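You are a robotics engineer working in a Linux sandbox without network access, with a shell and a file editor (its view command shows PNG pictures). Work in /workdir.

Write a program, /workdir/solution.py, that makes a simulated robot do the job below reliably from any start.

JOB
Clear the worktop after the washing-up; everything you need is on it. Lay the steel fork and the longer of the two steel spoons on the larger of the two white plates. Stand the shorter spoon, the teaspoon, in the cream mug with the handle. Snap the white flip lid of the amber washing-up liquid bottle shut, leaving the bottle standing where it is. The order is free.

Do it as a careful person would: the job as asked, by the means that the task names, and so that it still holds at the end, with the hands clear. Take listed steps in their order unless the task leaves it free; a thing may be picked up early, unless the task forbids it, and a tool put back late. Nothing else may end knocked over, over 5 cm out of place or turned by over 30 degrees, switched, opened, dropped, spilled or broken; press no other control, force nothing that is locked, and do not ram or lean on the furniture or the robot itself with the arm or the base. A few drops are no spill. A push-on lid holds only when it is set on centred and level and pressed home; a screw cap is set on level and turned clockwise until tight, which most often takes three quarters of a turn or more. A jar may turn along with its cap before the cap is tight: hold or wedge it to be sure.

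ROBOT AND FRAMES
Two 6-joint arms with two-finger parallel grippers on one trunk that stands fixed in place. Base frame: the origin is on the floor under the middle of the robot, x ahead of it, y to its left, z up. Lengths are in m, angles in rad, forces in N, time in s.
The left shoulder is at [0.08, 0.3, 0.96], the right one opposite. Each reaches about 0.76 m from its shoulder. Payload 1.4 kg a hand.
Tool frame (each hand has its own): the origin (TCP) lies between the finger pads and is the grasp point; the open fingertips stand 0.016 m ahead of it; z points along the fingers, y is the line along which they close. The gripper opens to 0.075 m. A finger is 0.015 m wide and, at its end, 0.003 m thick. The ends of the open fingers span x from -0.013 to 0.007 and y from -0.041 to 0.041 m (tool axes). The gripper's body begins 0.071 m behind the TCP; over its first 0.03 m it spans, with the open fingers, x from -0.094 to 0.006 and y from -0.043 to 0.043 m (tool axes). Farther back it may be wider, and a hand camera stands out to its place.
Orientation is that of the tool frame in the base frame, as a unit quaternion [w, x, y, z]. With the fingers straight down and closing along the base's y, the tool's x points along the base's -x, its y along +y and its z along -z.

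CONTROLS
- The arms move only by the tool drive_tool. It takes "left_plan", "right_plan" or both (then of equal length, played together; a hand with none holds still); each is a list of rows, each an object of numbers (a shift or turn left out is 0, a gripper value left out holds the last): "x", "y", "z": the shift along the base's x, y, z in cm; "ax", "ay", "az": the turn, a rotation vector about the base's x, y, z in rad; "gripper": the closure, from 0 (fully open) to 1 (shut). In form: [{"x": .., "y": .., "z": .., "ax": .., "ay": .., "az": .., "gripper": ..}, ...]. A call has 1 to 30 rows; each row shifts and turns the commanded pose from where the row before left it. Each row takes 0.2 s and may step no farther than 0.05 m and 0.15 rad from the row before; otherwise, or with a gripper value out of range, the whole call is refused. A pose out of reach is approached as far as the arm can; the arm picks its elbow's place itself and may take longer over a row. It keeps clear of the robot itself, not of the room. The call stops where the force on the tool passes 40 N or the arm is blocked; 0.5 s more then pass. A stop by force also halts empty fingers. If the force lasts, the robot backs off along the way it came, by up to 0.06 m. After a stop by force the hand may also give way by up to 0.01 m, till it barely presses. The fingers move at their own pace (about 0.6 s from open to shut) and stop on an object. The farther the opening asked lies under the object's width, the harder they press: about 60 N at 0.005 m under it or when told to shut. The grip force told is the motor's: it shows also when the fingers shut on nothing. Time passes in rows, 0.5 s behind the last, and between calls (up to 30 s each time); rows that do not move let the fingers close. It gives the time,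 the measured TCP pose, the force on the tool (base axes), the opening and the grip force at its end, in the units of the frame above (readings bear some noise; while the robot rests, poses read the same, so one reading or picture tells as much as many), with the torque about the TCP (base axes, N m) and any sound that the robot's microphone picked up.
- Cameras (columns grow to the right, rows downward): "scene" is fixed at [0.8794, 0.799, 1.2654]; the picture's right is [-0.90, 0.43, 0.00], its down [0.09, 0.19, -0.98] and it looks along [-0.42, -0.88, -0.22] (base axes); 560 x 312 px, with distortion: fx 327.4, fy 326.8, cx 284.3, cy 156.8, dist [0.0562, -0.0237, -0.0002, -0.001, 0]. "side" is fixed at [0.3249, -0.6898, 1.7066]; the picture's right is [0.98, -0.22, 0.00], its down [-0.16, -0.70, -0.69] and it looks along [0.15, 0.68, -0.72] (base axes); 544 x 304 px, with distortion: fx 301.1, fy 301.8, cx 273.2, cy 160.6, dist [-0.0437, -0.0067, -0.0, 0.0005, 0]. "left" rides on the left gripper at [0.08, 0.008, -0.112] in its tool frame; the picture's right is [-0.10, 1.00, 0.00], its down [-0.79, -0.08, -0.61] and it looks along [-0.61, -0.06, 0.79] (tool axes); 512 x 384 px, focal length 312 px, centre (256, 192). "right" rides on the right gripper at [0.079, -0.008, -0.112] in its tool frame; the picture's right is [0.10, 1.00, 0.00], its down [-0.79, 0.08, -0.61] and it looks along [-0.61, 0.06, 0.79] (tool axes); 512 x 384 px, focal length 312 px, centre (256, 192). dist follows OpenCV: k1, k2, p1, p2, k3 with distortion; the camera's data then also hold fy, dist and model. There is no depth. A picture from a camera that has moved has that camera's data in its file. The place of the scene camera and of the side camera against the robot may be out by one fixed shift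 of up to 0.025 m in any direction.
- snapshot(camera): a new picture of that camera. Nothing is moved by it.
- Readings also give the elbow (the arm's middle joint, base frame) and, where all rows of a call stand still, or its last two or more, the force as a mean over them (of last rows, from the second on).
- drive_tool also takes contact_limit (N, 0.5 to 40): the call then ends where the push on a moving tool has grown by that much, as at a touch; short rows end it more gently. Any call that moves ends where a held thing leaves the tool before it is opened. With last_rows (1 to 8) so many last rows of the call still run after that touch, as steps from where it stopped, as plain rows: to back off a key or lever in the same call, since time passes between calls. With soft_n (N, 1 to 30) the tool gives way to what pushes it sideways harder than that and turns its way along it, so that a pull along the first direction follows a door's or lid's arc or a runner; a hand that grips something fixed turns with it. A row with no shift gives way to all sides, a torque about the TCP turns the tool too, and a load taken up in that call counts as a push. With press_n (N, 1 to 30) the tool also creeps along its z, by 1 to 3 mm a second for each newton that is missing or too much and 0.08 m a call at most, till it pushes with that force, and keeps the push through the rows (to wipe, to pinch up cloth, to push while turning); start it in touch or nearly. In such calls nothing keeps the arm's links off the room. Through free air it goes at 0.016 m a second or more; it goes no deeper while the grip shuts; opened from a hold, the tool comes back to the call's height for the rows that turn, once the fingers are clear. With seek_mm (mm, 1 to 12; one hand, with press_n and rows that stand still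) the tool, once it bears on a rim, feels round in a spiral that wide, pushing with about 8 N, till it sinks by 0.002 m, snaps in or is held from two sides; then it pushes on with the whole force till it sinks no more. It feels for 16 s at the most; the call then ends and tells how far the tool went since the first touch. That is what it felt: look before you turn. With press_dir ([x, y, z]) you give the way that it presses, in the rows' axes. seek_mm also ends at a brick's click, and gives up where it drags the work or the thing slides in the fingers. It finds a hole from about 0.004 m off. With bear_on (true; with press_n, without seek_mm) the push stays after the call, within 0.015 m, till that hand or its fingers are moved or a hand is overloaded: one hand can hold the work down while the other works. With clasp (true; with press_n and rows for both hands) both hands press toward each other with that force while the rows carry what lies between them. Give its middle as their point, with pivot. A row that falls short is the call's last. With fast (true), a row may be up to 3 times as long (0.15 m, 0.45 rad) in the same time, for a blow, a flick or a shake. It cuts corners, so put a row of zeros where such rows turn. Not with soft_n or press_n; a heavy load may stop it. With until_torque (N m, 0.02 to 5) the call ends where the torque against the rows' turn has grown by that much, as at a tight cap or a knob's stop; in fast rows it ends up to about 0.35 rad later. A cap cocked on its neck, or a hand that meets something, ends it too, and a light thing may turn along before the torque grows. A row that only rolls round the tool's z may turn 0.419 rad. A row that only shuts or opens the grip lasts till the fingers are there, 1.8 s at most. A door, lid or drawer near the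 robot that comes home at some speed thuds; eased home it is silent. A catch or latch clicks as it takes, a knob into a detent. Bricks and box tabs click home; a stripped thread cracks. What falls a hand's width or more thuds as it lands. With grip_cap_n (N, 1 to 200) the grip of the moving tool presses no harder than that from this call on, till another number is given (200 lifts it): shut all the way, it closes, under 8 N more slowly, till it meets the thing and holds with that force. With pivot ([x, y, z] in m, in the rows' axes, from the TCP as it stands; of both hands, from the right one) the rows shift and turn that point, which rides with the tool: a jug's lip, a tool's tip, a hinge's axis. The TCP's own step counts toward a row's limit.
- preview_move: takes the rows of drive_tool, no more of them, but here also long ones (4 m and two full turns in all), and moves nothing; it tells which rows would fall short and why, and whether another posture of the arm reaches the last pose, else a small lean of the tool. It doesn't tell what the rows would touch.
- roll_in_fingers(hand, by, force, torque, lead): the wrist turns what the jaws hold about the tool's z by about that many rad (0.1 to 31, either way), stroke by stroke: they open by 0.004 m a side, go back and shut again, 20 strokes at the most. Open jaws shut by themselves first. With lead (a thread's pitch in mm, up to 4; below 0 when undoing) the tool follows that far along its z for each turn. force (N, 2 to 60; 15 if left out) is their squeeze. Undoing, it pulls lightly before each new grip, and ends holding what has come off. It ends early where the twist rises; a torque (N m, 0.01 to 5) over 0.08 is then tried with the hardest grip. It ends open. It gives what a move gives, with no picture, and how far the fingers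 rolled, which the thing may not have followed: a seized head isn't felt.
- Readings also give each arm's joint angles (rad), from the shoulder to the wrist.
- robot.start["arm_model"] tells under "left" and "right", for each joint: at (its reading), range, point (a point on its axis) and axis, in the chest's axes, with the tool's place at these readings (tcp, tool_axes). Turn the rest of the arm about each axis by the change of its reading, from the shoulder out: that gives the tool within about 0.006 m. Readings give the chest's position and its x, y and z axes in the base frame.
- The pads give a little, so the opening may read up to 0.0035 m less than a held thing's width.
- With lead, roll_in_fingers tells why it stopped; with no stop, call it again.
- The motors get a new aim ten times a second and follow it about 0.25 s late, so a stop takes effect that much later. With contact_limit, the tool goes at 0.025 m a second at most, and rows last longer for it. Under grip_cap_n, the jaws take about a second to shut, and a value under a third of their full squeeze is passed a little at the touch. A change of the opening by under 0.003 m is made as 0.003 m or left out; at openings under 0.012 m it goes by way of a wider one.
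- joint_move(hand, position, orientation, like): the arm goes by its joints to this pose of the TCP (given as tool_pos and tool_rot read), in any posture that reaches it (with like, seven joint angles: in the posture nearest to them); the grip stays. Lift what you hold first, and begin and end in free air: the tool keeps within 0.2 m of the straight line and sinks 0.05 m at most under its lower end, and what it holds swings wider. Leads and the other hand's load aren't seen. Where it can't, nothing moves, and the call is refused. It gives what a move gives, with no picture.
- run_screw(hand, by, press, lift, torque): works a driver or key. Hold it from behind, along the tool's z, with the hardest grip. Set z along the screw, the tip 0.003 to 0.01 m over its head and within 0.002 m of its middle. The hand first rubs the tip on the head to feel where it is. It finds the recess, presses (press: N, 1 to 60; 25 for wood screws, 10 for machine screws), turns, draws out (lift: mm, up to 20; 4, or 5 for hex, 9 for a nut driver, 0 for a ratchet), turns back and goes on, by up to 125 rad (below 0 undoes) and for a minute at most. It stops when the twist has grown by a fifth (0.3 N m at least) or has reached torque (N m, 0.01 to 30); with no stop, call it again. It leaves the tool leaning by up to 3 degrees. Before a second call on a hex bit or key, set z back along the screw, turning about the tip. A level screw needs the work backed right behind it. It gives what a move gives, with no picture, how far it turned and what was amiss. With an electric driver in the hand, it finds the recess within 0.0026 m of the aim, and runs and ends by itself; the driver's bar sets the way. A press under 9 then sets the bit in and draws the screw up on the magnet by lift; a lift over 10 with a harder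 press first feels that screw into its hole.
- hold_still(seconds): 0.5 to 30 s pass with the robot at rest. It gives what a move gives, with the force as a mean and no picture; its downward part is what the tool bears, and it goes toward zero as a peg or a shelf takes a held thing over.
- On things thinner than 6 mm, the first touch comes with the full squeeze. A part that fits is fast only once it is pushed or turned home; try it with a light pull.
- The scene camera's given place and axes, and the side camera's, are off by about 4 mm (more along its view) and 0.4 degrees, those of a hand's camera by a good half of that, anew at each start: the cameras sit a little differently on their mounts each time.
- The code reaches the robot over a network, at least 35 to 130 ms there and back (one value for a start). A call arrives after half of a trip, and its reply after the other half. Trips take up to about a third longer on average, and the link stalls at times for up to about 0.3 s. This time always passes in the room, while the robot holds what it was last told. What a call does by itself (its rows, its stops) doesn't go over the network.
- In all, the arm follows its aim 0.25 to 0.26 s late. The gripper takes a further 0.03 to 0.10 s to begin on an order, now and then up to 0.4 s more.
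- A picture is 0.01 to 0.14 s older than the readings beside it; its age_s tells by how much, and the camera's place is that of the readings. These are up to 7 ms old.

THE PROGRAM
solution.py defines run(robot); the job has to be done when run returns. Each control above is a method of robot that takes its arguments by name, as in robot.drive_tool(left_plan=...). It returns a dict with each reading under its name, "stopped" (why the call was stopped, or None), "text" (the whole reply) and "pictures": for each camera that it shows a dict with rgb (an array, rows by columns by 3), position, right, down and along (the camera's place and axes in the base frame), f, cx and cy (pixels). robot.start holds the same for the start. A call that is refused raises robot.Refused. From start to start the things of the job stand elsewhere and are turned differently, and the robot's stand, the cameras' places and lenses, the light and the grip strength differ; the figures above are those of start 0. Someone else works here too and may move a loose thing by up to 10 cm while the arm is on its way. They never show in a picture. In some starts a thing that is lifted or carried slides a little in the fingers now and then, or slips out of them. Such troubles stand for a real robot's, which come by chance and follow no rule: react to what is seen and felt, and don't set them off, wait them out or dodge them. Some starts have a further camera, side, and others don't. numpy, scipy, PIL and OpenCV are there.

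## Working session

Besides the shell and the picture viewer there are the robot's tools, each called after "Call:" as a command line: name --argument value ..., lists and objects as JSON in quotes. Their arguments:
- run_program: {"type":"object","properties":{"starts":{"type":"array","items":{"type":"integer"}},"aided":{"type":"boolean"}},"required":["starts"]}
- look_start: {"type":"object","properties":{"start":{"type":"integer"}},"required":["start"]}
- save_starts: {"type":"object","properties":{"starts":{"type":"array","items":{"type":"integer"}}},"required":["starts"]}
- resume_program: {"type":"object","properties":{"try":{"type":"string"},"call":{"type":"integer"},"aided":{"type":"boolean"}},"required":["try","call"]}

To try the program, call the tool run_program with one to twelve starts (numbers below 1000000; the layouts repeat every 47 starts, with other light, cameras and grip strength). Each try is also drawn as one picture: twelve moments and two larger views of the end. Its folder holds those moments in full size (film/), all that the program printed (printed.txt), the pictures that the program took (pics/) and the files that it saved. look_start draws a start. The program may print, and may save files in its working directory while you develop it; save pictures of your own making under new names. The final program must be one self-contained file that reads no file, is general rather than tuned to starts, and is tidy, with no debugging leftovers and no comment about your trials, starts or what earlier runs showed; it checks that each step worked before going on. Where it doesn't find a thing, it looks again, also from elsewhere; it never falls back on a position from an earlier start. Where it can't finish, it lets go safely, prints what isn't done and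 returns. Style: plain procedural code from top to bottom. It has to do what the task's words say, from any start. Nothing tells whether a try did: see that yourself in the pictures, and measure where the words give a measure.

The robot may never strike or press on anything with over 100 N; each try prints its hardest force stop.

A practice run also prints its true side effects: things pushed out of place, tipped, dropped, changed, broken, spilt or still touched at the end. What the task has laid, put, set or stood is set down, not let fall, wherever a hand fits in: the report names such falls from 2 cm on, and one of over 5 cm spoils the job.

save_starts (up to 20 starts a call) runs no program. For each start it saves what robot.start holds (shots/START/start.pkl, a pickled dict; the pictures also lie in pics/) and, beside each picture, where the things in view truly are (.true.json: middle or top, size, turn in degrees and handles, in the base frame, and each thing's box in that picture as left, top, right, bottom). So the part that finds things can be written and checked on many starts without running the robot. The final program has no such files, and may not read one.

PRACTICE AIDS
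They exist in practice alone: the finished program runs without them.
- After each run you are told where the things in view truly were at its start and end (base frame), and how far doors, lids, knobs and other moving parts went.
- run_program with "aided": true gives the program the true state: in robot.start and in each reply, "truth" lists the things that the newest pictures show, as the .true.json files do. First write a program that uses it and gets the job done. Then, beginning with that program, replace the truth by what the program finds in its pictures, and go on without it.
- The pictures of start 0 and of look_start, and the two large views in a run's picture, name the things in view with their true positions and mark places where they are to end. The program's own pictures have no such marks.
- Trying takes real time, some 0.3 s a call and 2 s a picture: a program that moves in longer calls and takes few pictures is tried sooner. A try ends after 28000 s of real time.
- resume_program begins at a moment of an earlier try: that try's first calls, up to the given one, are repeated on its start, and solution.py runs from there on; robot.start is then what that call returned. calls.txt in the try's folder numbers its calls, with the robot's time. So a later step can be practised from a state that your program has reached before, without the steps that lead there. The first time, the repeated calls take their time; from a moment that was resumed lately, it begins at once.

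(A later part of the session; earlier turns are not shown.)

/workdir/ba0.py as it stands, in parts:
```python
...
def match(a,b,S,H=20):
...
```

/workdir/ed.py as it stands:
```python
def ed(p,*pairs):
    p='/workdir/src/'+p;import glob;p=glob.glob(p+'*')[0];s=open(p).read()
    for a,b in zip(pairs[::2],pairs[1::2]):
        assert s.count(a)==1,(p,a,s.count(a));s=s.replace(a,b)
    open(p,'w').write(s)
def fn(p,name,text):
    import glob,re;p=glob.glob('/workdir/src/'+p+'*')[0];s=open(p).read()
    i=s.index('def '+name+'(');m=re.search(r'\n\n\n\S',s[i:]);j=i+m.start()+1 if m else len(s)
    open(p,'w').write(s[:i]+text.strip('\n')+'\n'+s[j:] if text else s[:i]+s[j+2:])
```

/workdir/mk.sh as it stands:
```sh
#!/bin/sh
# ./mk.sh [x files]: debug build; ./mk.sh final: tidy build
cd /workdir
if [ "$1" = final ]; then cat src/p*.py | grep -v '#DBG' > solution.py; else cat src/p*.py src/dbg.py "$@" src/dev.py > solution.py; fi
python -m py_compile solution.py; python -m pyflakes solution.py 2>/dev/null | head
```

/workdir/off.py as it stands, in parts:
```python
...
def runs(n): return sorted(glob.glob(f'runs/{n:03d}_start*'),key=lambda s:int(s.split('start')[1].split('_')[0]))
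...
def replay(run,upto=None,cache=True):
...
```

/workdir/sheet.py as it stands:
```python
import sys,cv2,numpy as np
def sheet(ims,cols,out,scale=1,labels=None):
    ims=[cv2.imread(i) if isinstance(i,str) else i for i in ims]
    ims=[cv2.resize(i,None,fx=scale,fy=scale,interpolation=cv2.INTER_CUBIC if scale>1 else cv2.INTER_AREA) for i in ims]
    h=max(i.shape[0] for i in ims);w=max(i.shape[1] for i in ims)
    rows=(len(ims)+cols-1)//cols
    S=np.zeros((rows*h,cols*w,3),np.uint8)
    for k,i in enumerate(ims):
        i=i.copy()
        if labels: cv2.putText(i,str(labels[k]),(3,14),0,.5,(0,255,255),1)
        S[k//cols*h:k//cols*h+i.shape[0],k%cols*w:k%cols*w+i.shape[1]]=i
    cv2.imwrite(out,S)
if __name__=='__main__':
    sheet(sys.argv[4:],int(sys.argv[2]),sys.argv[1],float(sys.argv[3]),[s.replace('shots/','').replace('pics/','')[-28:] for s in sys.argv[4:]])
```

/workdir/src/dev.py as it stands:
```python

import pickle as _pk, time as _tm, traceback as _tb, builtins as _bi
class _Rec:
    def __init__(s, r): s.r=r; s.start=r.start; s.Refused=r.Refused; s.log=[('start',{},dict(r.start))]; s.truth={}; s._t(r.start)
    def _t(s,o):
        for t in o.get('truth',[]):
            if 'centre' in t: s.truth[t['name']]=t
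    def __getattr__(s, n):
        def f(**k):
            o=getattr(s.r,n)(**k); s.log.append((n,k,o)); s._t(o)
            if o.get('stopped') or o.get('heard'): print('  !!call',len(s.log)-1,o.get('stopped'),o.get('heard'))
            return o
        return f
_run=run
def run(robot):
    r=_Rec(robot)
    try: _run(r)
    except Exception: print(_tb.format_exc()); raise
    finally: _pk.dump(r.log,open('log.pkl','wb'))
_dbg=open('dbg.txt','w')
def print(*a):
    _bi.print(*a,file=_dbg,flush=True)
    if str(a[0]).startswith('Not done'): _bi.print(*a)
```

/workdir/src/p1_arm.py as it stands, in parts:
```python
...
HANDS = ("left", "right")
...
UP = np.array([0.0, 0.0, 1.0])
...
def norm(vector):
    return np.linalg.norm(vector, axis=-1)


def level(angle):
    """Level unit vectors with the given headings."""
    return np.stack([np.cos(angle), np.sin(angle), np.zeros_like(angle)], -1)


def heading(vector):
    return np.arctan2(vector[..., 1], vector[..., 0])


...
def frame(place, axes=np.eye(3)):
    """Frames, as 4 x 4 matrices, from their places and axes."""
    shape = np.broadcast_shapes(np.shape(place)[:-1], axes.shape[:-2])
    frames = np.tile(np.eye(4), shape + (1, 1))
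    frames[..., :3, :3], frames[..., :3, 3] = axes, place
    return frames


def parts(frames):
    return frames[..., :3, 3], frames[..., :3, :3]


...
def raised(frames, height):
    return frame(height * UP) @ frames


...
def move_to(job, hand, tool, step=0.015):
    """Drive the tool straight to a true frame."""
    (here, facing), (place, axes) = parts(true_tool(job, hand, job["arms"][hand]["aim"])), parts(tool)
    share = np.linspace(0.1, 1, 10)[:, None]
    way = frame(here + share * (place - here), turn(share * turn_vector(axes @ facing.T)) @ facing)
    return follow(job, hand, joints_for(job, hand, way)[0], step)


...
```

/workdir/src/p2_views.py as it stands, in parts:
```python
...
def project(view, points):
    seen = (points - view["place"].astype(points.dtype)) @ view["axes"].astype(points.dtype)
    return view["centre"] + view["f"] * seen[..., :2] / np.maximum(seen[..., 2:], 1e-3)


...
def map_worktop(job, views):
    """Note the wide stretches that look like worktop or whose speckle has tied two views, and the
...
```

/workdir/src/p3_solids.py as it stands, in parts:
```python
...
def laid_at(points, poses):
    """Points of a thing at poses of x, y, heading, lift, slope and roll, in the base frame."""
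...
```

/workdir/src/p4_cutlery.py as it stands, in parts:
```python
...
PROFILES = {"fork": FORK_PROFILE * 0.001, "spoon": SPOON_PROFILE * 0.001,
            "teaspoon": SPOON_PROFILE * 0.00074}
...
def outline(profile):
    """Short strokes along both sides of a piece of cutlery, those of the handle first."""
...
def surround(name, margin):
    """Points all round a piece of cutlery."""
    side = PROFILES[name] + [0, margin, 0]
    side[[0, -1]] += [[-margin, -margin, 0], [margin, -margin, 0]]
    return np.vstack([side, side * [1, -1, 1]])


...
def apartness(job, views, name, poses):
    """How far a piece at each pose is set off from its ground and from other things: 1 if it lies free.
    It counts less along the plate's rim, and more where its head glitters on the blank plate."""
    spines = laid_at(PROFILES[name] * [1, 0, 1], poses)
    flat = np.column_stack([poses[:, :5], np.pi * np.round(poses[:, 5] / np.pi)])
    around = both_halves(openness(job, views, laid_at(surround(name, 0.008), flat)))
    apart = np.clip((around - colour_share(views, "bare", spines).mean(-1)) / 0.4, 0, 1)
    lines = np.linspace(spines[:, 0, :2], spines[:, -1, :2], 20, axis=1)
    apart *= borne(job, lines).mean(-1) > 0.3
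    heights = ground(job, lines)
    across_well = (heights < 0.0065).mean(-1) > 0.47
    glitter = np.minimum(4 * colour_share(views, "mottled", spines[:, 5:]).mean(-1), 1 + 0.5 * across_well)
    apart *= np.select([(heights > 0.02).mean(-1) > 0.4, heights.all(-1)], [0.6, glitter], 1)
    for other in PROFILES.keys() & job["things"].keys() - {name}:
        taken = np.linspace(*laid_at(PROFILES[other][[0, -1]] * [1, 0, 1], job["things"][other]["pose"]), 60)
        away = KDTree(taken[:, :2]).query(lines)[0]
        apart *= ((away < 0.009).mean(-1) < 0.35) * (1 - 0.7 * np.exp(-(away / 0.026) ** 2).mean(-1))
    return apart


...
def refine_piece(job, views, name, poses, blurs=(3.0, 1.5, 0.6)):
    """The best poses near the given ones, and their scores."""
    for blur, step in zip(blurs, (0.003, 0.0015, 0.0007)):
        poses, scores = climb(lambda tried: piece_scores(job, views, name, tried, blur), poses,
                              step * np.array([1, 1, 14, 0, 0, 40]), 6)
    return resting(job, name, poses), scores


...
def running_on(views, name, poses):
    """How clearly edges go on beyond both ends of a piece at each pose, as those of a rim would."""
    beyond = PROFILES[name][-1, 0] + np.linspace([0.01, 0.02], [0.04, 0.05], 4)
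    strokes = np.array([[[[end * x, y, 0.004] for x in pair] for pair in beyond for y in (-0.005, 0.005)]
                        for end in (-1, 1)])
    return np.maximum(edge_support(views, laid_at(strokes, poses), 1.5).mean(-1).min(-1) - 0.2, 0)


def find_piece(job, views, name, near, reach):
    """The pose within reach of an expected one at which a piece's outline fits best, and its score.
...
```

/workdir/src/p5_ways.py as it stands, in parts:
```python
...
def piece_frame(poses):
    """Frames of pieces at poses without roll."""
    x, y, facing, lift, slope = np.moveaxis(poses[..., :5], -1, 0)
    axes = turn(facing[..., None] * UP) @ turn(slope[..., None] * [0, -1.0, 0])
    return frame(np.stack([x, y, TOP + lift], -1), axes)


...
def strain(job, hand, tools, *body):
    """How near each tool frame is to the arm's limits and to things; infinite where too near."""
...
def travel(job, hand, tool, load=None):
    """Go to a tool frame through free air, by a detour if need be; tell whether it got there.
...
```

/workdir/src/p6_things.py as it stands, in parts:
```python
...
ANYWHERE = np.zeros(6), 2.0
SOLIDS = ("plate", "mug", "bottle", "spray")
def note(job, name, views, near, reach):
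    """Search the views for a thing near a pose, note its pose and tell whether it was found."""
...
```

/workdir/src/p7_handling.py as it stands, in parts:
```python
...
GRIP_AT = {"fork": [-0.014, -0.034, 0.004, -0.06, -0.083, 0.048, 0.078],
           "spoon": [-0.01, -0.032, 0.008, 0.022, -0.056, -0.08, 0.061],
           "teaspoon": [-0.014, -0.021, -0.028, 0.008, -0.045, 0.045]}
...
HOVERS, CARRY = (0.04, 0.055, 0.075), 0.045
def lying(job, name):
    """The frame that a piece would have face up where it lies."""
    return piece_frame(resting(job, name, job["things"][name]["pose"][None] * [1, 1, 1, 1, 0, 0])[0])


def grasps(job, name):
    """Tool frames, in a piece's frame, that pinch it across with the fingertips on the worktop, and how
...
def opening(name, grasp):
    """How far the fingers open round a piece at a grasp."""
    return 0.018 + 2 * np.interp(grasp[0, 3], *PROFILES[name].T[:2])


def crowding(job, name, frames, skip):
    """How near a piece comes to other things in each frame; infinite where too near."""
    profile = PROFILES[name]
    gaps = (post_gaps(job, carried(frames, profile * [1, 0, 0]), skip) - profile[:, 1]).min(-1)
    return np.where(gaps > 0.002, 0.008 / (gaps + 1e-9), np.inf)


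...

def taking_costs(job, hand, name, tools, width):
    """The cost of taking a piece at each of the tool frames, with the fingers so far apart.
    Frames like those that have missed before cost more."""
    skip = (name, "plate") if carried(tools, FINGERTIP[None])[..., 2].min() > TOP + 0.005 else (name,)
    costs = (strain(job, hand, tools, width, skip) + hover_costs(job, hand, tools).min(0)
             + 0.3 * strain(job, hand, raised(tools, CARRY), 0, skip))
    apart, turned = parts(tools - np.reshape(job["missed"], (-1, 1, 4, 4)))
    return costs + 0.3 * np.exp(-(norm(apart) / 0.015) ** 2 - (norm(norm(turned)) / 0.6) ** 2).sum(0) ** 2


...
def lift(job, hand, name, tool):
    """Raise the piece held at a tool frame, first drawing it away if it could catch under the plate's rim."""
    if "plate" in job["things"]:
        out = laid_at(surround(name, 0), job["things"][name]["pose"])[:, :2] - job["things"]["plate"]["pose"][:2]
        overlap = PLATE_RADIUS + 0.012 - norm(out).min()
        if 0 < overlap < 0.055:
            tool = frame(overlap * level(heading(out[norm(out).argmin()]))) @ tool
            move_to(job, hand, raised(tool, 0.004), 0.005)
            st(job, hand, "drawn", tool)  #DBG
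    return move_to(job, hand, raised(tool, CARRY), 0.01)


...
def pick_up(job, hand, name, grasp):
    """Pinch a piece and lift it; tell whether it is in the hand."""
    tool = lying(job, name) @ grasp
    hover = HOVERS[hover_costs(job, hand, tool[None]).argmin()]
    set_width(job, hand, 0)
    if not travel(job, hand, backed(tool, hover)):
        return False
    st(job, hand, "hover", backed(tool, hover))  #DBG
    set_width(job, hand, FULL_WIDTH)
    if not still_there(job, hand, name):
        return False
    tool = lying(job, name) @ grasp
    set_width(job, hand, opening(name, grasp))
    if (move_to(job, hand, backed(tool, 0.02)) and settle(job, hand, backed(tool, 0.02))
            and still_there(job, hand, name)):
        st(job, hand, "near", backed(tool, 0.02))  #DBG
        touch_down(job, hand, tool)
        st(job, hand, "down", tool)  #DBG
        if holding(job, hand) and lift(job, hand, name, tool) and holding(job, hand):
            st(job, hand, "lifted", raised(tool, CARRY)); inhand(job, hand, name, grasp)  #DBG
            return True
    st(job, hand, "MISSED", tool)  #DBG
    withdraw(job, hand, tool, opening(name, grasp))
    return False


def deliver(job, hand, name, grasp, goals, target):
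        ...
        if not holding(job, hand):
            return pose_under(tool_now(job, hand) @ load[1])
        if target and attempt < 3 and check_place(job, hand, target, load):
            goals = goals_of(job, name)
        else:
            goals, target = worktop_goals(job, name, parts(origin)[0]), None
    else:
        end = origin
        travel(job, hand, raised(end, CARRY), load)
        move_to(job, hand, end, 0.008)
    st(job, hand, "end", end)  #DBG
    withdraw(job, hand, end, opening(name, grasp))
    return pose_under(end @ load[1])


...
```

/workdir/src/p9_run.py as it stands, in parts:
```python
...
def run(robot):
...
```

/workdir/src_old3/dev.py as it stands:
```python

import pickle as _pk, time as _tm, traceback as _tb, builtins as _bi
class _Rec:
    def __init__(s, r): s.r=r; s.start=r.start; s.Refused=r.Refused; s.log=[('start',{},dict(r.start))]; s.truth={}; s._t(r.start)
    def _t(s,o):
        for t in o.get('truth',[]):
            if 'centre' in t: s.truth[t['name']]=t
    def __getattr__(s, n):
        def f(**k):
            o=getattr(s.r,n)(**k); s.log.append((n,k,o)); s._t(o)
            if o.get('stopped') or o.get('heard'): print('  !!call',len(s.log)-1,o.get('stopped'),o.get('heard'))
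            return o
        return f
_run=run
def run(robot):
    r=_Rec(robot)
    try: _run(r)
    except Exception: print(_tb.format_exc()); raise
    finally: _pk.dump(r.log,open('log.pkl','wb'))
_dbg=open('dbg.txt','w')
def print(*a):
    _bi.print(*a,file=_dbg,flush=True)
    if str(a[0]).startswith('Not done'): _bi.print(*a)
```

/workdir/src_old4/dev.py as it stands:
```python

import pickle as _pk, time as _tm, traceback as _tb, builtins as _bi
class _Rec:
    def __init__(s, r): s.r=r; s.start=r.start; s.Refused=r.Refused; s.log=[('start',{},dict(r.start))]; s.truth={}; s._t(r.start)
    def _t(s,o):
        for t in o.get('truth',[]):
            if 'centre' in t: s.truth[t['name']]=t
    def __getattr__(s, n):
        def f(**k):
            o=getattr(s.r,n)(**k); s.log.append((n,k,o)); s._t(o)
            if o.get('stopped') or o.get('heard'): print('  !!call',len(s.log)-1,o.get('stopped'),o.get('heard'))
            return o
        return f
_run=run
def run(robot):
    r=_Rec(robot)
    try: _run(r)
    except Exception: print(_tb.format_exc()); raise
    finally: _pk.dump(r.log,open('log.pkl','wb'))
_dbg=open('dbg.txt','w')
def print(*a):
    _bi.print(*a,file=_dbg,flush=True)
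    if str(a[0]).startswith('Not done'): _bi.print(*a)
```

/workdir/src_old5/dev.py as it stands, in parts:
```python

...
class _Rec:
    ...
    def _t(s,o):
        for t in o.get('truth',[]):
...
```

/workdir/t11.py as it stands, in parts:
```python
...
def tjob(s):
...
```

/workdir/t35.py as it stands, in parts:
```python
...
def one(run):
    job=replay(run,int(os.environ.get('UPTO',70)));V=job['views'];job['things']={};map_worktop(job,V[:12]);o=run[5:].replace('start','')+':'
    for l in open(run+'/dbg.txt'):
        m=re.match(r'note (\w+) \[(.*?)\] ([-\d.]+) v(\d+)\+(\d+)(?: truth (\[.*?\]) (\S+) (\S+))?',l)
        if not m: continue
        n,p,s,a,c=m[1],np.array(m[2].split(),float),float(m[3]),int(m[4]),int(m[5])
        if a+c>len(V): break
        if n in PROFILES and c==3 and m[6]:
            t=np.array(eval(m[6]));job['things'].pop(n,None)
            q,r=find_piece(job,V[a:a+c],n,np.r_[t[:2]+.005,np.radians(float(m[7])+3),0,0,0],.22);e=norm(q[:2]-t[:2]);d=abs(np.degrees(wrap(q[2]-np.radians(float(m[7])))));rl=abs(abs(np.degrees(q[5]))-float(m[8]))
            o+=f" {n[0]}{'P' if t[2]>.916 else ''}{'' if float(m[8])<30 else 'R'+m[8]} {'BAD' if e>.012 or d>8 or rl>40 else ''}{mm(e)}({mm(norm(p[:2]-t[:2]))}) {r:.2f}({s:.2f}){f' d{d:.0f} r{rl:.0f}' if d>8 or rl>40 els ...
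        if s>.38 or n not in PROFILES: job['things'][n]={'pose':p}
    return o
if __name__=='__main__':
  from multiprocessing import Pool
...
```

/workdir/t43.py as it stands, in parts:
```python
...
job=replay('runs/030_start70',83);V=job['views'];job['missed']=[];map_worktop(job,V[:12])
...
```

```bash
cd /workdir && export OMP_NUM_THREADS=1 OPENBLAS_NUM_THREADS=1 && cat > e62.py <<'E'
from ed import *
ed('p7','''def taking_costs(job''','''def lifted(job, hand, tools):
    """Tool frames raised to carry a piece, and drawn in a little where the arm is far stretched."""
    out = parts(tools)[0] - job["arms"][hand]["points"][0]
    return raised(frame(0.25 * np.minimum(0.54 - norm(out), 0)[..., None] * level(heading(out))) @ tools, CARRY)


def taking_costs(job''','strain(job, hand, raised(tools, CARRY), 0, skip)','strain(job, hand, lifted(job, hand, tools), 0, skip)',
'move_to(job, hand, raised(tool, CARRY), 0.01)','move_to(job, hand, lifted(job, hand, tool), 0.01)',
'"lifted", raised(tool, CARRY)','"lifted", lifted(job, hand, tool)',
'travel(job, hand, raised(end, CARRY), load)','travel(job, hand, lifted(job, hand, end), load)')
ed('p4','''    spines = laid_at(PROFILES[name] * [1, 0, 1], poses)
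    flat =''','''    on_edge = np.abs(np.sin(poses[:, 5, None, None])) > 0.7
    spines = laid_at(PROFILES[name] * [1, 0, 1], poses) + 0.85 * on_edge * PROFILES[name][:, 1:2] * UP
    flat =''')
E
python e62.py && ./mk.sh && python t43.py | tail -6; grep -l "^note fork.*truth.* \(8[0-9]\|9[0-9]\|10[0-9]\)$" runs/0*/dbg.txt; UPTO=83 python t35.py 030_70; timeout 500 python t35.py 18
```

```text
-1.73 [ 0.682  0.44  -0.495  0.001  0.045 -1.83 ] 0.61 [1.] [0.]
1.73 [ 0.67   0.448 -0.398  0.001  0.045  1.83 ] 0.44 [0.264] [0.]
-1.73 [ 0.681  0.442 -0.506  0.     0.045 -1.79 ] 0.59 [1.] [0.]
1.73 [ 0.682  0.444 -0.369  0.001  0.045  1.83 ] 0.46 [0.651] [0.]
-1.73 [ 0.59   0.443 -0.349  0.     0.045 -1.79 ] 0.58 [1.] [0.]
1.73 [ 0.568  0.45  -0.241  0.001  0.045  1.83 ] 0.43 [0.356] [0.]
runs/015_start2/dbg.txt
runs/016_start6/dbg.txt
runs/030_start70/dbg.txt
030_70: f 3(4) 0.89(0.88) | fR99 5(26) 0.60(0.43) | fR99 3(243) 0.62(0.17) | fR99 4(30) 0.58(0.51) | fR99 4(25) 0.53(0.49) | fR99 4(27) 0.58(0.50) | fR99 5(27) 0.59(0.49) |
018_36: f 3(4) 0.79(0.68) | fP 3(1) 0.83(0.88) | sP 2(3) 0.95(0.96) | fP 3(1) 0.79(0.84) |
018_49: fP 2(2) 0.91(0.94) | sP 3(7) 0.91(0.87) | fP 3(4) 0.73(0.69) |
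018_54: fP 4(2) 0.90(0.91) | s 0(1) 0.89(0.82) | s 0(0) 0.87(0.86) | sP 2(3) 0.92(0.86) | sP 2(3) 0.54(0.54) |
018_57: fP 3(2) 0.81(0.81) | sP 1(1) 0.67(0.62) | t 3(1) 0.85(0.85) |
018_60: fP 1(3) 0.92(0.91) | sP 3(3) 0.81(0.76) | sP 3(4) 0.85(0.82) |
018_65: fP 1(2) 0.76(0.87) | sP 0(1) 0.78(0.77) | fP 3(3) 0.72(0.72) |
018_67: f 1(484) 0.70(0.44) | f 2(2) 0.87(0.86) | fP 1(3) 1.06(1.06) | sP 1(2) 1.03(1.01) | t 1(1) 0.83(0.82) |
018_83: fP 3(2) 0.92(0.93) | s 4(2) 0.78(0.68) | sP 2(2) 0.75(0.72) | t 2(2) 0.89(0.84) | fP 3(2) 0.86(0.90) | sP 2(2) 0.78(0.81) |
```

```bash
cd /workdir && export OMP_NUM_THREADS=1 OPENBLAS_NUM_THREADS=1 && cat > t46.py <<'E'
# best false fork in surveys and in the searches for other pieces; on-edge ones apart
from off import *
import re,off
def one(run):
    job=replay(run,70);V=job['views'];job['things']={};map_worktop(job,V[:12]);o=run[5:].replace('start','')+':';done=set()
    for l in open(run+'/dbg.txt'):
        m=re.match(r'note (\w+) \[(.*?)\] ([-\d.]+) v(\d+)\+(\d+)',l)
        if not m: continue
        n,p,s,a,c=m[1],np.array(m[2].split(),float),float(m[3]),int(m[4]),int(m[5])
        if a+c>len(V): break
        if s>.48 or n not in PROFILES: job['things'][n]={'pose':p}
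        if job['things'].keys()>=PROFILES.keys():
            for a,c in ((0,12),(a,c)):
                if (a,c) in done or len(done)>2 or c not in(3,12) or c==12 and a: continue
                done.add((a,c));f=job['things']['fork']['pose']
                find_piece(job,V[a:a+c],'fork',*ANYWHERE);P,S=off.DBG;far=norm(P[:,:2]-f[:2])>.03;e=abs(np.sin(P[:,5]))>.7
                o+=f" true {S[~far&~e].max(initial=0):.2f} edge-there {S[~far&e].max(initial=0):.2f} ghost {S[far&~e].max(initial=0):.2f}/{S[far&e].max(initial=0):.2f} |"
    return o.replace('0.','.')
if __name__=='__main__':
  from multiprocessing import Pool
  R=sum((runs(int(a)) if a.isdigit() else ['runs/'+a.replace('_','_start')] for a in sys.argv[1:]),[])
  for o in Pool(2).imap(one,R): print(o,flush=True)
E
timeout 570 python t46.py 18 17; python t35.py 015_2 016_6
```

```text
018_36: true .65 edge-there .22 ghost .10/.14 | true .69 edge-there .19 ghost .24/.23 | true .64 edge-there .35 ghost .10/.08 |
018_49: true .85 edge-there .59 ghost .26/.12 | true .74 edge-there .47 ghost .27/.04 | true .75 edge-there .32 ghost .34/.15 |
018_54: true .76 edge-there .60 ghost .39/.30 | true .71 edge-there .36 ghost .30/.08 | true .54 edge-there .11 ghost .26/.12 |
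018_57: true .84 edge-there .28 ghost .34/.35 | true .63 edge-there .42 ghost .23/.14 | true .63 edge-there .46 ghost .22/.17 |
018_60: true .81 edge-there .19 ghost .38/.29 | true .74 edge-there .30 ghost .24/.15 | true .67 edge-there .28 ghost .26/.16 |
018_65: true .82 edge-there .61 ghost .44/.30 | true .58 edge-there .40 ghost .19/.28 | true .66 edge-there .52 ghost .52/.21 |
018_67: true .59 edge-there .09 ghost .20/.19 | true .77 edge-there .35 ghost .37/.16 | true .87 edge-there .55 ghost .41/.39 |
018_83: true .72 edge-there .29 ghost .20/.17 | true .74 edge-there .38 ghost .26/.36 | true .75 edge-there .50 ghost .35/.55 |
017_6: true .68 edge-there .25 ghost .18/.07 | true .71 edge-there .56 ghost .42/.00 | true .62 edge-there .47 ghost .29/.09 |
017_24: true .64 edge-there .11 ghost .25/.09 | true .57 edge-there .28 ghost .10/.20 | true .57 edge-there .27 ghost .10/.18 |
017_31: true .68 edge-there .26 ghost .25/.16 | true .76 edge-there .37 ghost .10/.24 | true .70 edge-there .13 ghost .21/.29 |
017_32: true .80 edge-there .10 ghost .17/.11 | true .68 edge-there .47 ghost .19/.10 | true .52 edge-there .23 ghost .21/.11 |
017_33: true .66 edge-there .26 ghost .10/.19 | true .71 edge-there .41 ghost .19/.21 | true .59 edge-there .38 ghost .10/.23 |
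017_34: true .78 edge-there .29 ghost .31/.29 | true .82 edge-there .21 ghost .36/.25 | true .75 edge-there .46 ghost .34/.22 |
017_35: true .78 edge-there .57 ghost .39/.14 | true .72 edge-there .52 ghost .24/.27 | true .68 edge-there .46 ghost .10/.00 |
017_36: true .65 edge-there .25 ghost .10/.17 | true .77 edge-there .47 ghost .25/.40 | true .58 edge-there .43 ghost .41/.32 |
015_2: fPR93 BAD1(52) 0.10(0.10) d10 r88 | fPR91 BAD7(426) 0.10(0.25) d3 r91 | fPR94 BAD7(907) 0.10(0.13) d3 r94 | fPR94 BAD7(735) 0.10(0.43) d3 r94 |
016_6: fR175 4(3) 0.80(0.75) | fR99 4(29) 0.39(0.23) | fR99 BAD7(781) 0.10(0.26) d3 r99 | fR99 BAD7(710) 0.10(0.51) d3 r99 | fR99 BAD7(728) 0.10(0.25) d3 r99 |
```

```bash
cd /workdir && export OMP_NUM_THREADS=1 OPENBLAS_NUM_THREADS=1 && grep -h "^note" runs/015_start2/dbg.txt | sed -n 7,12p | cut -c1-150; grep -h "^note fork" runs/016_start6/dbg.txt | head -6 | cut -c1-150
```

```text
note teaspoon [ 0.403 -0.201  3.105 -0.     0.    -0.032] 0.79 v0+12 truth [0.401, -0.2, 0.907] 178.0 0
note fork [ 0.347  0.284  4.607 -0.005  0.09   3.23 ] 0.1 v14+3 truth [0.295, 0.279, 1.106] 2.0 93
note fork [ 0.327  0.348 -1.251 -0.     0.     0.028] 0.14 v14+4 truth [0.335, 0.385, 1.007] 21.0 90
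note fork [ 0.339  0.344  1.875 -0.005  0.09   3.234] 0.21 v14+5 truth [0.534, 0.325, 1.033] 10.0 93
note fork [ 0.855  0.295  0.037  0.001  0.015 -0.32 ] 0.21 v19+12 truth [0.255, 0.435, 1.045] 42.0 94
note fork [0.843 0.288 0.15  0.001 0.015 0.32 ] 0.25 v31+3 truth [0.417, 0.294, 1.223] 5.0 91
note fork [ 0.625  0.198  0.122 -0.     0.     0.032] 0.65 v0+12 truth [0.627, 0.2, 0.911] 7.0 0
note fork [ 0.573  0.208  1.043 -0.006  0.09   3.114] 0.75 v14+3 truth [0.57, 0.209, 0.902] 60.0 175
note fork [0.569 0.186 0.523 0.001 0.015 0.32 ] 0.23 v26+3 truth [0.593, 0.202, 0.909] 29.0 99
note fork [ 0.45   0.238  1.734 -0.     0.     0.092] 0.27 v26+4 truth [0.593, 0.202, 0.909] 29.0 99
note fork [ 0.448  0.252  1.72  -0.     0.    -0.12 ] 0.22 v26+5 truth [0.593, 0.202, 0.909] 29.0 99
note fork [ 0.605 -0.587  1.579 -0.004  0.09   2.902] 0.43 v31+12 truth [0.593, 0.202, 0.909] 29.0 99
```

```bash
cd /workdir && export OMP_NUM_THREADS=1 OPENBLAS_NUM_THREADS=1 && cat > t47.py <<'E'
from off import *
import off
job=replay('runs/016_start6',70);V=job['views'];job['things']={};map_worktop(job,V[:12]);off.print=lambda *a:None
for n in SOLIDS: note(job,n,V[:12],*ANYWHERE)
note(job,'spoon',V[:12],*ANYWHERE)
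import builtins;print=builtins.print
ims=[];tp=(.593,.202,29)
for vs in (V[26:29],V[26:31],V[31:43]):
    for r in (-1.73,1.73):
        st_=np.array([[tp[0]+a,tp[1]+b,np.radians(tp[2])+c,0,0,r] for a in (-.01,0,.01) for b in (-.005,0,.005) for c in (-.07,0,.07)])
        p,s=refine_piece(job,vs,'fork',st_,(1.5,1,.6));k=s.argmax();print(r,p[k],s[k].round(2),apartness(job,vs,'fork',p[[k]]),running_on(vs,'fork',p[[k]]))
        for v in vs[:3]*(len(vs)==3):
            q=project(v,laid_at(outline(PROFILES['fork']),p[k]));c=q.reshape(-1,2).mean(0);S=2.2
            M=np.array([[-S,0,180+S*c[0]],[0,-S,180+S*c[1]]]);im=cv2.warpAffine(v['rgb'][...,::-1],M,(360,360),flags=cv2.INTER_CUBIC)
            for a in q[:,0]: cv2.circle(im,tuple(int(x) for x in M@np.r_[a,1]),1,(0,0,255),-1)
            ims.append(im)
    print('  found',*find_piece(job,vs,'fork',np.array([.573,.208,1.04,0,0,0]),.22))
sheet(ims,3,'v/a.png',1)
E
python t47.py
```

```text
-1.73 [ 0.596  0.2    0.466  0.001  0.045 -1.83 ] 0.64 [0.691] [0.]
1.73 [0.596 0.203 0.615 0.    0.045 1.822] 0.32 [0.356] [0.]
  found [ 0.596  0.2    0.466  0.001  0.045 -1.83 ] 0.4241757022574456
-1.73 [ 0.594  0.2    0.471  0.001  0.045 -1.83 ] 0.68 [0.844] [0.]
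1.73 [0.599 0.205 0.636 0.001 0.045 1.83 ] 0.3 [0.427] [0.]
  found [ 0.594  0.2    0.474  0.     0.045 -1.822] 0.6479057644875702
-1.73 [ 0.595  0.202  0.502  0.     0.045 -1.822] 0.61 [1.] [0.]
1.73 [0.593 0.202 0.666 0.001 0.045 1.83 ] 0.42 [0.659] [0.]
  found [ 0.595  0.202  0.502  0.001  0.045 -1.83 ] 0.5952899237681157
```

```bash
cd /workdir && export OMP_NUM_THREADS=1 OPENBLAS_NUM_THREADS=1 && cat > t48.py <<'E'
# share of random shifts of one piece after which no good grasp is left
from off import *
from t11 import tjob
def one(s):
    job=tjob(s);job['missed']=[];W=job['things'];edge=W['spray']['pose'][0]-.13;rng=np.random.default_rng(s);out=[];sy=W['spray']['pose'][1]
    for n in PROFILES:
        p0=W[n]['pose'].copy();c=0
        for _ in range(300):
            p=p0+np.r_[rng.uniform(.05,.1)*level(np.float64(rng.uniform(0,6.3)))[:2],rng.uniform(-.3,.3),0,0,0];pts=laid_at(surround(n,.005),p)
            if pts[:,0].min()>edge and (pts[:,0]<edge+np.where(pts[:,1]<sy-.55,.27,.6)).all() and crowding(job,n,piece_frame(p[None]),(n,))[0]<1 and norm(pts[:,:2]-[edge+.34,sy-.048]).min()>.105 and norm(pts[:,:2]-[edge+.34,sy-.363]).min()>.05:
                W[n]['pose']=p;ch,aw=grasps(job,n);piece=lying(job,n)
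                b=min((aw+np.concatenate([taking_costs(job,h,n,piece@x,opening(n,x.mean(0))) for x in np.split(ch,len(GRIP_AT[n]))])).min() for h in HANDS)
                out.append((s,n,b,p[:2].round(2),round(np.degrees(p[2])),(p[:2]-W['spray']['pose'][:2]).round(2)));W[n]['pose']=p0;c+=1
                if c==8: break
    return out
if __name__=='__main__':
    from multiprocessing import Pool
    R=sum(Pool(2).map(one,range(37),1),[]);B=np.array([r[2] for r in R]);print(len(R),'none',np.isinf(B).sum(),'>12',(B>12).sum(),'>7',(B>7).sum())
    for r in R:
        if r[2]>12: print(r[0],r[1],np.round(r[2],1),*r[3:])
E
time timeout 570 python t48.py
```

```text
883 none 6 >12 17 >7 24
3 fork 24.8 [0.57 0.17] -76 [ 0.07 -0.13]
3 fork 23.8 [0.6  0.18] -78 [ 0.1  -0.12]
3 fork 24.5 [0.59 0.21] -82 [ 0.09 -0.09]
3 fork 25.1 [0.61 0.2 ] -70 [ 0.11 -0.11]
3 fork 22.5 [0.59 0.19] -86 [ 0.09 -0.11]
4 fork 24.7 [0.66 0.33] -80 [ 0.11 -0.17]
4 fork inf [0.67 0.3 ] -83 [ 0.12 -0.21]
4 fork inf [0.66 0.29] -85 [ 0.11 -0.22]
5 fork 22.9 [0.58 0.33] -84 [ 0.08 -0.07]
20 fork 16.2 [0.72 0.18] 30 [ 0.22 -0.22]
20 fork 20.4 [0.7 0.1] 6 [ 0.2 -0.3]
21 fork 24.5 [0.57 0.36] -84 [ 0.07 -0.04]
27 spoon inf [0.58 0.52] -88 [0.08 0.02]
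27 spoon inf [0.56 0.51] -105 [0.06 0.01]
27 spoon inf [0.55 0.47] -91 [ 0.05 -0.03]
27 spoon inf [0.55 0.5 ] -85 [ 0.05 -0.  ]
32 fork 15.2 [0.64 0.22] 84 [ 0.09 -0.23]
real	1m17.054s
user	2m29.349s
sys	0m2.405s
```

```bash
cd /workdir && ./mk.sh
```

```text
(no output)
```

Call:
run_program --starts '[117,53,58,72,73,75,76,79]'

```text
start 117: the program ran to its end; ended at 469 s after 236 calls; force stops 0; side effects: none; picture: runs/031_start117/film.png
truly, at the start (base frame, m): fork middle [0.662, 0.439, 0.911], turned -5.0 degrees; dinner plate middle [0.529, 0.181, 0.912], turned 171.0 degrees; spoon middle [0.444, 0.495, 0.909], turned -108.0 degrees; teaspoon middle [0.614, -0.054, 0.908], turned -178.0 degrees; mug top [0.55, -0.22, 0.907], turned 115.0 degrees; flip lid of the washing-up liquid middle [0.757, 0.144, 1.113], turned to 70.0 degrees (shut 0.0, open 150.0); mug middle [0.542, -0.204, 0.947], turned 115.0 degrees; spray bottle middle [0.55, 0.653, 1.035], turned -90.0 degrees
truly, at the end (base frame, m): fork middle [0.542, 0.205, 0.923], turned -44.0 degrees; dinner plate middle [0.529, 0.181, 0.912], turned 171.0 degrees; spoon middle [0.525, 0.16, 0.921], turned 136.0 degrees; teaspoon middle [0.564, -0.237, 0.971], turned 142.0 degrees; mug top [0.55, -0.22, 0.907], turned 115.0 degrees; flip lid of the washing-up liquid middle [0.764, 0.158, 1.101], turned to -0.0 degrees (shut 0.0, open 150.0); mug middle [0.542, -0.204, 0.947], turned 115.0 degrees; spray bottle middle [0.55, 0.653, 1.035], turned -90.0 degrees; spray bottle trigger middle [0.55, 0.689, 1.125], turned to -0.0 degrees (shut 0.0, open 20.0)
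truly, parts that move: flip lid of the washing-up liquid turns from 0 (shut) to 150 (open) degrees: 70 at the start, -0 to 70 on the way, -0 at the end; spray bottle trigger turns from 0 (shut) to 20 (open) degrees: -0 at the start, -0 to -0 on the way, -0 at the end; top drawer unit drawer slides from 0 (shut) to 665 (open) mm: 0 at the start, 0 to 0 on the way, 0 at the end; middle cupboard drawer slides from 0 (shut) to 665 (open) mm: 0 at the start, 0 to 0 on the way, 0 at the end; tank lid turns from 0 (shut) to 160 (open) degrees: 141.2 at the start, 141.2 to 141.2 on the way, 141.2 at the end; second drawer unit drawer slides from 0 (shut) to 665 (open) mm: 0 at the start, 0 to 0 on the way, 0 at the end

start 53: the program ran to its end; ended at 367 s after 195 calls; force stops 0; side effects: none; picture: runs/031_start53/film.png
truly, at the start (base frame, m): fork middle [0.627, 0.2, 0.911], turned 7.0 degrees; dinner plate middle [0.452, -0.074, 0.912], turned -90.0 degrees; spoon middle [0.446, 0.21, 0.909], turned -100.0 degrees; teaspoon middle [0.41, -0.341, 0.907], turned -38.0 degrees; mug top [0.545, -0.331, 0.907], turned -67.0 degrees; flip lid of the washing-up liquid middle [0.756, -0.065, 1.113], turned to 70.0 degrees (shut 0.0, open 150.0); spray bottle middle [0.5, 0.403, 1.035], turned -90.0 degrees; mug middle [0.552, -0.347, 0.947], turned -67.0 degrees; middle cupboard drawer middle [0.675, -0.37, 0.777], slid to 0.0 (shut 0.0, open 0.665); top drawer unit drawer middle [0.675, 0.19, 0.777], slid to 0.0 (shut 0.0, open 0.665); side plate middle [0.71, 0.355, 0.91], turned -90.0 degrees
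truly, at the end (base frame, m): fork middle [0.446, -0.096, 0.923], turned -15.0 degrees; dinner plate middle [0.452, -0.074, 0.912], turned -90.0 degrees; spoon middle [0.47, -0.049, 0.921], turned 166.0 degrees; teaspoon middle [0.554, -0.353, 0.972], turned 115.0 degrees; mug top [0.545, -0.331, 0.907], turned -66.0 degrees; flip lid of the washing-up liquid middle [0.741, -0.065, 1.101], turned to -0.0 degrees (shut 0.0, open 150.0); spray bottle middle [0.5, 0.403, 1.035], turned -90.0 degrees; spray bottle trigger middle [0.5, 0.439, 1.125], turned to -0.0 degrees (shut 0.0, open 20.0); mug middle [0.552, -0.347, 0.947], turned -66.0 degrees
truly, parts that move: flip lid of the washing-up liquid turns from 0 (shut) to 150 (open) degrees: 70 at the start, -0 to 70.7 on the way, -0 at the end; middle cupboard drawer slides from 0 (shut) to 665 (open) mm: 0 at the start, 0 to 0 on the way, 0 at the end; top drawer unit drawer slides from 0 (shut) to 665 (open) mm: 0 at the start, 0 to 0 on the way, 0 at the end; spray bottle trigger turns from 0 (shut) to 20 (open) degrees: -0 at the start, -0 to -0 on the way, -0 at the end; second drawer unit drawer slides from 0 (shut) to 665 (open) mm: 0 at the start, 0 to 0 on the way, 0 at the end; tank lid turns from 0 (shut) to 160 (open) degrees: 141.2 at the start, 141.2 to 141.2 on the way, 141.2 at the end

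start 58: the program ran to its end; ended at 354 s after 189 calls; force stops 0; side effects: none; picture: runs/031_start58/film.png
truly, at the start (base frame, m): fork middle [0.525, 0.301, 0.911], turned -90.0 degrees; dinner plate middle [0.5, 0.067, 0.912], turned -90.0 degrees; spoon middle [0.49, 0.33, 0.909], turned -90.0 degrees; teaspoon middle [0.451, -0.195, 0.907], turned -180.0 degrees; mug top [0.425, -0.31, 0.907], turned -73.0 degrees; flip lid of the washing-up liquid middle [0.729, 0.02, 1.113], turned to 70.0 degrees (shut 0.0, open 150.0); mug middle [0.43, -0.327, 0.947], turned -73.0 degrees; spray bottle middle [0.5, 0.503, 1.035], turned -90.0 degrees
truly, at the end (base frame, m): fork middle [0.518, 0.049, 0.923], turned -150.0 degrees; dinner plate middle [0.5, 0.067, 0.912], turned -90.0 degrees; spoon middle [0.495, 0.097, 0.921], turned -149.0 degrees; teaspoon middle [0.438, -0.323, 0.969], turned 139.0 degrees; mug top [0.425, -0.31, 0.907], turned -73.0 degrees; flip lid of the washing-up liquid middle [0.72, 0.009, 1.101], turned to -0.0 degrees (shut 0.0, open 150.0); mug middle [0.43, -0.327, 0.947], turned -73.0 degrees; spray bottle middle [0.5, 0.503, 1.035], turned -90.0 degrees
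truly, parts that move: flip lid of the washing-up liquid turns from 0 (shut) to 150 (open) degrees: 70 at the start, -0 to 70 on the way, -0 at the end; spray bottle trigger turns from 0 (shut) to 20 (open) degrees: -0 at the start, -0 to -0 on the way, -0 at the end; middle cupboard drawer slides from 0 (shut) to 665 (open) mm: 0 at the start, 0 to 0 on the way, 0 at the end; top drawer unit drawer slides from 0 (shut) to 665 (open) mm: 0 at the start, 0 to 0 on the way, 0 at the end; second drawer unit drawer slides from 0 (shut) to 665 (open) mm: 0 at the start, 0 to 0 on the way, 0 at the end

start 72: the program ran to its end; ended at 330 s after 182 calls; force stops 0; side effects: none; picture: runs/031_start72/film.png
truly, at the start (base frame, m): fork middle [0.464, 0.473, 0.911], turned 70.0 degrees; dinner plate middle [0.45, 0.217, 0.912], turned -90.0 degrees; spoon middle [0.346, 0.542, 0.909], turned -115.0 degrees; teaspoon middle [0.451, -0.027, 0.907], turned 113.0 degrees; mug top [0.53, -0.214, 0.907], turned 165.0 degrees; flip lid of the washing-up liquid middle [0.702, 0.142, 1.113], turned to 70.0 degrees (shut 0.0, open 150.0); spray bottle middle [0.45, 0.653, 1.035], turned -90.0 degrees; spray bottle trigger middle [0.45, 0.689, 1.125], turned to -0.0 degrees (shut 0.0, open 20.0); mug middle [0.513, -0.209, 0.947], turned 165.0 degrees
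truly, at the end (base frame, m): fork middle [0.462, 0.197, 0.923], turned 30.0 degrees; dinner plate middle [0.45, 0.218, 0.912], turned -90.0 degrees; spoon middle [0.449, 0.239, 0.921], turned -150.0 degrees; teaspoon middle [0.542, -0.229, 0.969], turned 134.0 degrees; mug top [0.53, -0.214, 0.907], turned 165.0 degrees; flip lid of the washing-up liquid middle [0.69, 0.134, 1.101], turned to -0.0 degrees (shut 0.0, open 150.0); spray bottle middle [0.45, 0.653, 1.035], turned -90.0 degrees; spray bottle trigger middle [0.45, 0.689, 1.125], turned to -0.0 degrees (shut 0.0, open 20.0); mug middle [0.513, -0.209, 0.947], turned 165.0 degrees
truly, parts that move: flip lid of the washing-up liquid turns from 0 (shut) to 150 (open) degrees: 70 at the start, -0 to 70.2 on the way, -0 at the end; spray bottle trigger turns from 0 (shut) to 20 (open) degrees: -0 at the start, -0 to -0 on the way, -0 at the end; middle cupboard drawer slides from 0 (shut) to 665 (open) mm: 0 at the start, 0 to 0 on the way, 0 at the end; tank lid turns from 0 (shut) to 160 (open) degrees: 141.2 at the start, 141.2 to 141.2 on the way, 141.2 at the end; top drawer unit drawer slides from 0 (shut) to 665 (open) mm: 0 at the start, 0 to 0 on the way, 0 at the end; second drawer unit drawer slides from 0 (shut) to 665 (open) mm: 0 at the start, 0 to 0 on the way, 0 at the end

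start 73: the program ran to its end; ended at 348 s after 180 calls; force stops 0; side effects: none; picture: runs/031_start73/film.png
truly, at the start (base frame, m): fork middle [0.407, 0.234, 0.911], turned 112.0 degrees; dinner plate middle [0.5, -0.033, 0.912], turned -90.0 degrees; spoon middle [0.499, 0.235, 0.909], turned 97.0 degrees; teaspoon middle [0.516, -0.263, 0.907], turned 35.0 degrees; mug top [0.51, -0.455, 0.907], turned -113.0 degrees; flip lid of the washing-up liquid middle [0.737, -0.121, 1.113], turned to 70.0 degrees (shut 0.0, open 150.0); spray bottle middle [0.5, 0.403, 1.035], turned -90.0 degrees; mug middle [0.503, -0.472, 0.947], turned -113.0 degrees; spray bottle trigger middle [0.5, 0.439, 1.125], turned to -0.0 degrees (shut 0.0, open 20.0); middle cupboard drawer middle [0.675, -0.37, 0.777], slid to 0.0 (shut 0.0, open 0.665); top drawer unit drawer middle [0.675, 0.19, 0.777], slid to 0.0 (shut 0.0, open 0.665); side plate middle [0.71, 0.355, 0.91], turned -90.0 degrees
truly, at the end (base frame, m): fork middle [0.504, -0.055, 0.923], turned 165.0 degrees; dinner plate middle [0.5, -0.033, 0.912], turned -90.0 degrees; spoon middle [0.5, -0.003, 0.925], turned 1.0 degrees; teaspoon middle [0.511, -0.477, 0.971], turned 98.0 degrees; mug top [0.51, -0.455, 0.907], turned -113.0 degrees; flip lid of the washing-up liquid middle [0.752, -0.119, 1.101], turned to -0.0 degrees (shut 0.0, open 150.0); spray bottle middle [0.5, 0.402, 1.035], turned -90.0 degrees; spray bottle trigger middle [0.5, 0.439, 1.125], turned to -0.0 degrees (shut 0.0, open 20.0); mug middle [0.503, -0.472, 0.947], turned -113.0 degrees
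truly, parts that move: flip lid of the washing-up liquid turns from 0 (shut) to 150 (open) degrees: 70 at the start, -0 to 70 on the way, -0 at the end; spray bottle trigger turns from 0 (shut) to 20 (open) degrees: -0 at the start, -0 to -0 on the way, -0 at the end; middle cupboard drawer slides from 0 (shut) to 665 (open) mm: 0 at the start, 0 to 0 on the way, 0 at the end; top drawer unit drawer slides from 0 (shut) to 665 (open) mm: 0 at the start, 0 to 0 on the way, 0 at the end; tank lid turns from 0 (shut) to 160 (open) degrees: 141.2 at the start, 141.2 to 141.2 on the way, 141.2 at the end

start 75: the program ran to its end; ended at 437 s after 225 calls; force stops 0; side effects: none; picture: runs/031_start75/film.png
truly, at the start (base frame, m): fork middle [0.525, 0.301, 0.911], turned -90.0 degrees; dinner plate middle [0.5, 0.067, 0.912], turned -90.0 degrees; spoon middle [0.413, 0.33, 0.908], turned 40.0 degrees; teaspoon middle [0.444, -0.231, 0.907], turned -98.0 degrees; mug top [0.546, -0.22, 0.907], turned 32.0 degrees; flip lid of the washing-up liquid middle [0.691, 0.023, 1.113], turned to 70.0 degrees (shut 0.0, open 150.0); mug middle [0.561, -0.21, 0.947], turned 32.0 degrees; spray bottle middle [0.5, 0.503, 1.035], turned -90.0 degrees; top drawer unit drawer middle [0.675, 0.29, 0.777], slid to 0.0 (shut 0.0, open 0.665); middle cupboard drawer middle [0.675, -0.27, 0.777], slid to 0.0 (shut 0.0, open 0.665); spray bottle trigger middle [0.5, 0.539, 1.125], turned to -0.0 degrees (shut 0.0, open 20.0); side plate middle [0.71, 0.455, 0.91], turned -90.0 degrees; sponge middle [0.71, 0.14, 0.916]; second drawer unit drawer middle [0.675, 0.29, 0.633], slid to 0.0 (shut 0.0, open 0.665)
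truly, at the end (base frame, m): fork middle [0.514, 0.053, 0.922], turned -155.0 degrees; dinner plate middle [0.5, 0.068, 0.912], turned -90.0 degrees; spoon middle [0.476, 0.087, 0.921], turned 28.0 degrees; teaspoon middle [0.565, -0.209, 0.971], turned -140.0 degrees; mug top [0.546, -0.22, 0.907], turned 32.0 degrees; flip lid of the washing-up liquid middle [0.69, 0.008, 1.101], turned to -0.0 degrees (shut 0.0, open 150.0); spray bottle middle [0.5, 0.503, 1.035], turned -90.0 degrees; spray bottle trigger middle [0.5, 0.539, 1.125], turned to -0.0 degrees (shut 0.0, open 20.0); mug middle [0.561, -0.21, 0.947], turned 32.0 degrees
truly, parts that move: flip lid of the washing-up liquid turns from 0 (shut) to 150 (open) degrees: 70 at the start, -0 to 70 on the way, -0 at the end; top drawer unit drawer slides from 0 (shut) to 665 (open) mm: 0 at the start, 0 to 0 on the way, 0 at the end; middle cupboard drawer slides from 0 (shut) to 665 (open) mm: 0 at the start, 0 to 0 on the way, 0 at the end; spray bottle trigger turns from 0 (shut) to 20 (open) degrees: -0 at the start, -0 to -0 on the way, -0 at the end; second drawer unit drawer slides from 0 (shut) to 665 (open) mm: 0 at the start, 0 to 0 on the way, 0 at the end; tank lid turns from 0 (shut) to 160 (open) degrees: 141.2 at the start, 141.2 to 141.2 on the way, 141.2 at the end

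start 76: the program ran to its end; ended at 407 s after 213 calls; force stops 0; side effects: none; picture: runs/031_start76/film.png
truly, at the start (base frame, m): fork middle [0.627, 0.325, 0.911], turned 2.0 degrees; dinner plate middle [0.5, 0.067, 0.912], turned -90.0 degrees; spoon middle [0.468, 0.317, 0.909], turned 90.0 degrees; teaspoon middle [0.44, -0.164, 0.907], turned -26.0 degrees; mug top [0.537, -0.409, 0.907], turned -59.0 degrees; flip lid of the washing-up liquid middle [0.727, 0.001, 1.113], turned to 70.0 degrees (shut 0.0, open 150.0); mug middle [0.546, -0.424, 0.947], turned -59.0 degrees; spray bottle middle [0.5, 0.503, 1.035], turned -90.0 degrees; top drawer unit drawer middle [0.675, 0.29, 0.777], slid to 0.0 (shut 0.0, open 0.665); middle cupboard drawer middle [0.675, -0.27, 0.777], slid to 0.0 (shut 0.0, open 0.665); spray bottle trigger middle [0.5, 0.539, 1.125], turned to -0.0 degrees (shut 0.0, open 20.0); side plate middle [0.71, 0.455, 0.91], turned -90.0 degrees; sponge middle [0.71, 0.14, 0.916]; second drawer unit drawer middle [0.675, 0.29, 0.633], slid to 0.0 (shut 0.0, open 0.665)
truly, at the end (base frame, m): fork middle [0.499, 0.044, 0.923], turned 0.0 degrees; dinner plate middle [0.5, 0.068, 0.912], turned -90.0 degrees; spoon middle [0.505, 0.094, 0.924], turned 5.0 degrees; teaspoon middle [0.559, -0.402, 0.971], turned -173.0 degrees; mug top [0.537, -0.409, 0.907], turned -59.0 degrees; flip lid of the washing-up liquid middle [0.733, -0.013, 1.101], turned to -0.0 degrees (shut 0.0, open 150.0); spray bottle middle [0.5, 0.503, 1.035], turned -90.0 degrees; spray bottle trigger middle [0.5, 0.539, 1.125], turned to -0.0 degrees (shut 0.0, open 20.0); mug middle [0.546, -0.424, 0.947], turned -59.0 degrees
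truly, parts that move: flip lid of the washing-up liquid turns from 0 (shut) to 150 (open) degrees: 70 at the start, -0 to 70 on the way, -0 at the end; top drawer unit drawer slides from 0 (shut) to 665 (open) mm: 0 at the start, 0 to 0 on the way, 0 at the end; middle cupboard drawer slides from 0 (shut) to 665 (open) mm: 0 at the start, 0 to 0 on the way, 0 at the end; spray bottle trigger turns from 0 (shut) to 20 (open) degrees: -0 at the start, -0 to -0 on the way, -0 at the end; second drawer unit drawer slides from 0 (shut) to 665 (open) mm: 0 at the start, 0 to 0 on the way, 0 at the end; tank lid turns from 0 (shut) to 160 (open) degrees: 141.2 at the start, 141.2 to 141.2 on the way, 141.2 at the end

start 79: the program ran to its end; ended at 387 s after 190 calls; force stops 0; side effects: none; picture: runs/031_start79/film.png
truly, at the start (base frame, m): fork middle [0.599, 0.27, 0.911], turned 82.0 degrees; dinner plate middle [0.506, 0.017, 0.912], turned -3.0 degrees; spoon middle [0.472, 0.269, 0.909], turned -101.0 degrees; teaspoon middle [0.501, -0.214, 0.907], turned 40.0 degrees; mug top [0.599, -0.363, 0.907], turned 2.0 degrees; flip lid of the washing-up liquid middle [0.723, -0.029, 1.113], turned to 70.0 degrees (shut 0.0, open 150.0); spray bottle middle [0.55, 0.453, 1.035], turned -90.0 degrees; mug middle [0.617, -0.362, 0.947], turned 2.0 degrees; middle cupboard drawer middle [0.725, -0.32, 0.777], slid to 0.0 (shut 0.0, open 0.665); top drawer unit drawer middle [0.725, 0.24, 0.777], slid to 0.0 (shut 0.0, open 0.665)
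truly, at the end (base frame, m): fork middle [0.513, 0.001, 0.922], turned 31.0 degrees; dinner plate middle [0.506, 0.017, 0.912], turned -3.0 degrees; spoon middle [0.502, 0.047, 0.921], turned -149.0 degrees; teaspoon middle [0.498, -0.387, 0.907], turned 52.0 degrees; mug top [0.599, -0.363, 0.907], turned 2.0 degrees; flip lid of the washing-up liquid middle [0.715, -0.016, 1.101], turned to -0.0 degrees (shut 0.0, open 150.0); spray bottle middle [0.55, 0.453, 1.035], turned -90.0 degrees; mug middle [0.617, -0.362, 0.947], turned 2.0 degrees
truly, parts that move: flip lid of the washing-up liquid turns from 0 (shut) to 150 (open) degrees: 70 at the start, -0 to 70 on the way, -0 at the end; middle cupboard drawer slides from 0 (shut) to 665 (open) mm: 0 at the start, 0 to 0 on the way, 0 at the end; top drawer unit drawer slides from 0 (shut) to 665 (open) mm: 0 at the start, 0 to 0 on the way, 0 at the end; spray bottle trigger turns from 0 (shut) to 20 (open) degrees: -0 at the start, -0 to -0 on the way, -0 at the end; second drawer unit drawer slides from 0 (shut) to 665 (open) mm: 0 at the start, 0 to 0 on the way, 0 at the end
```

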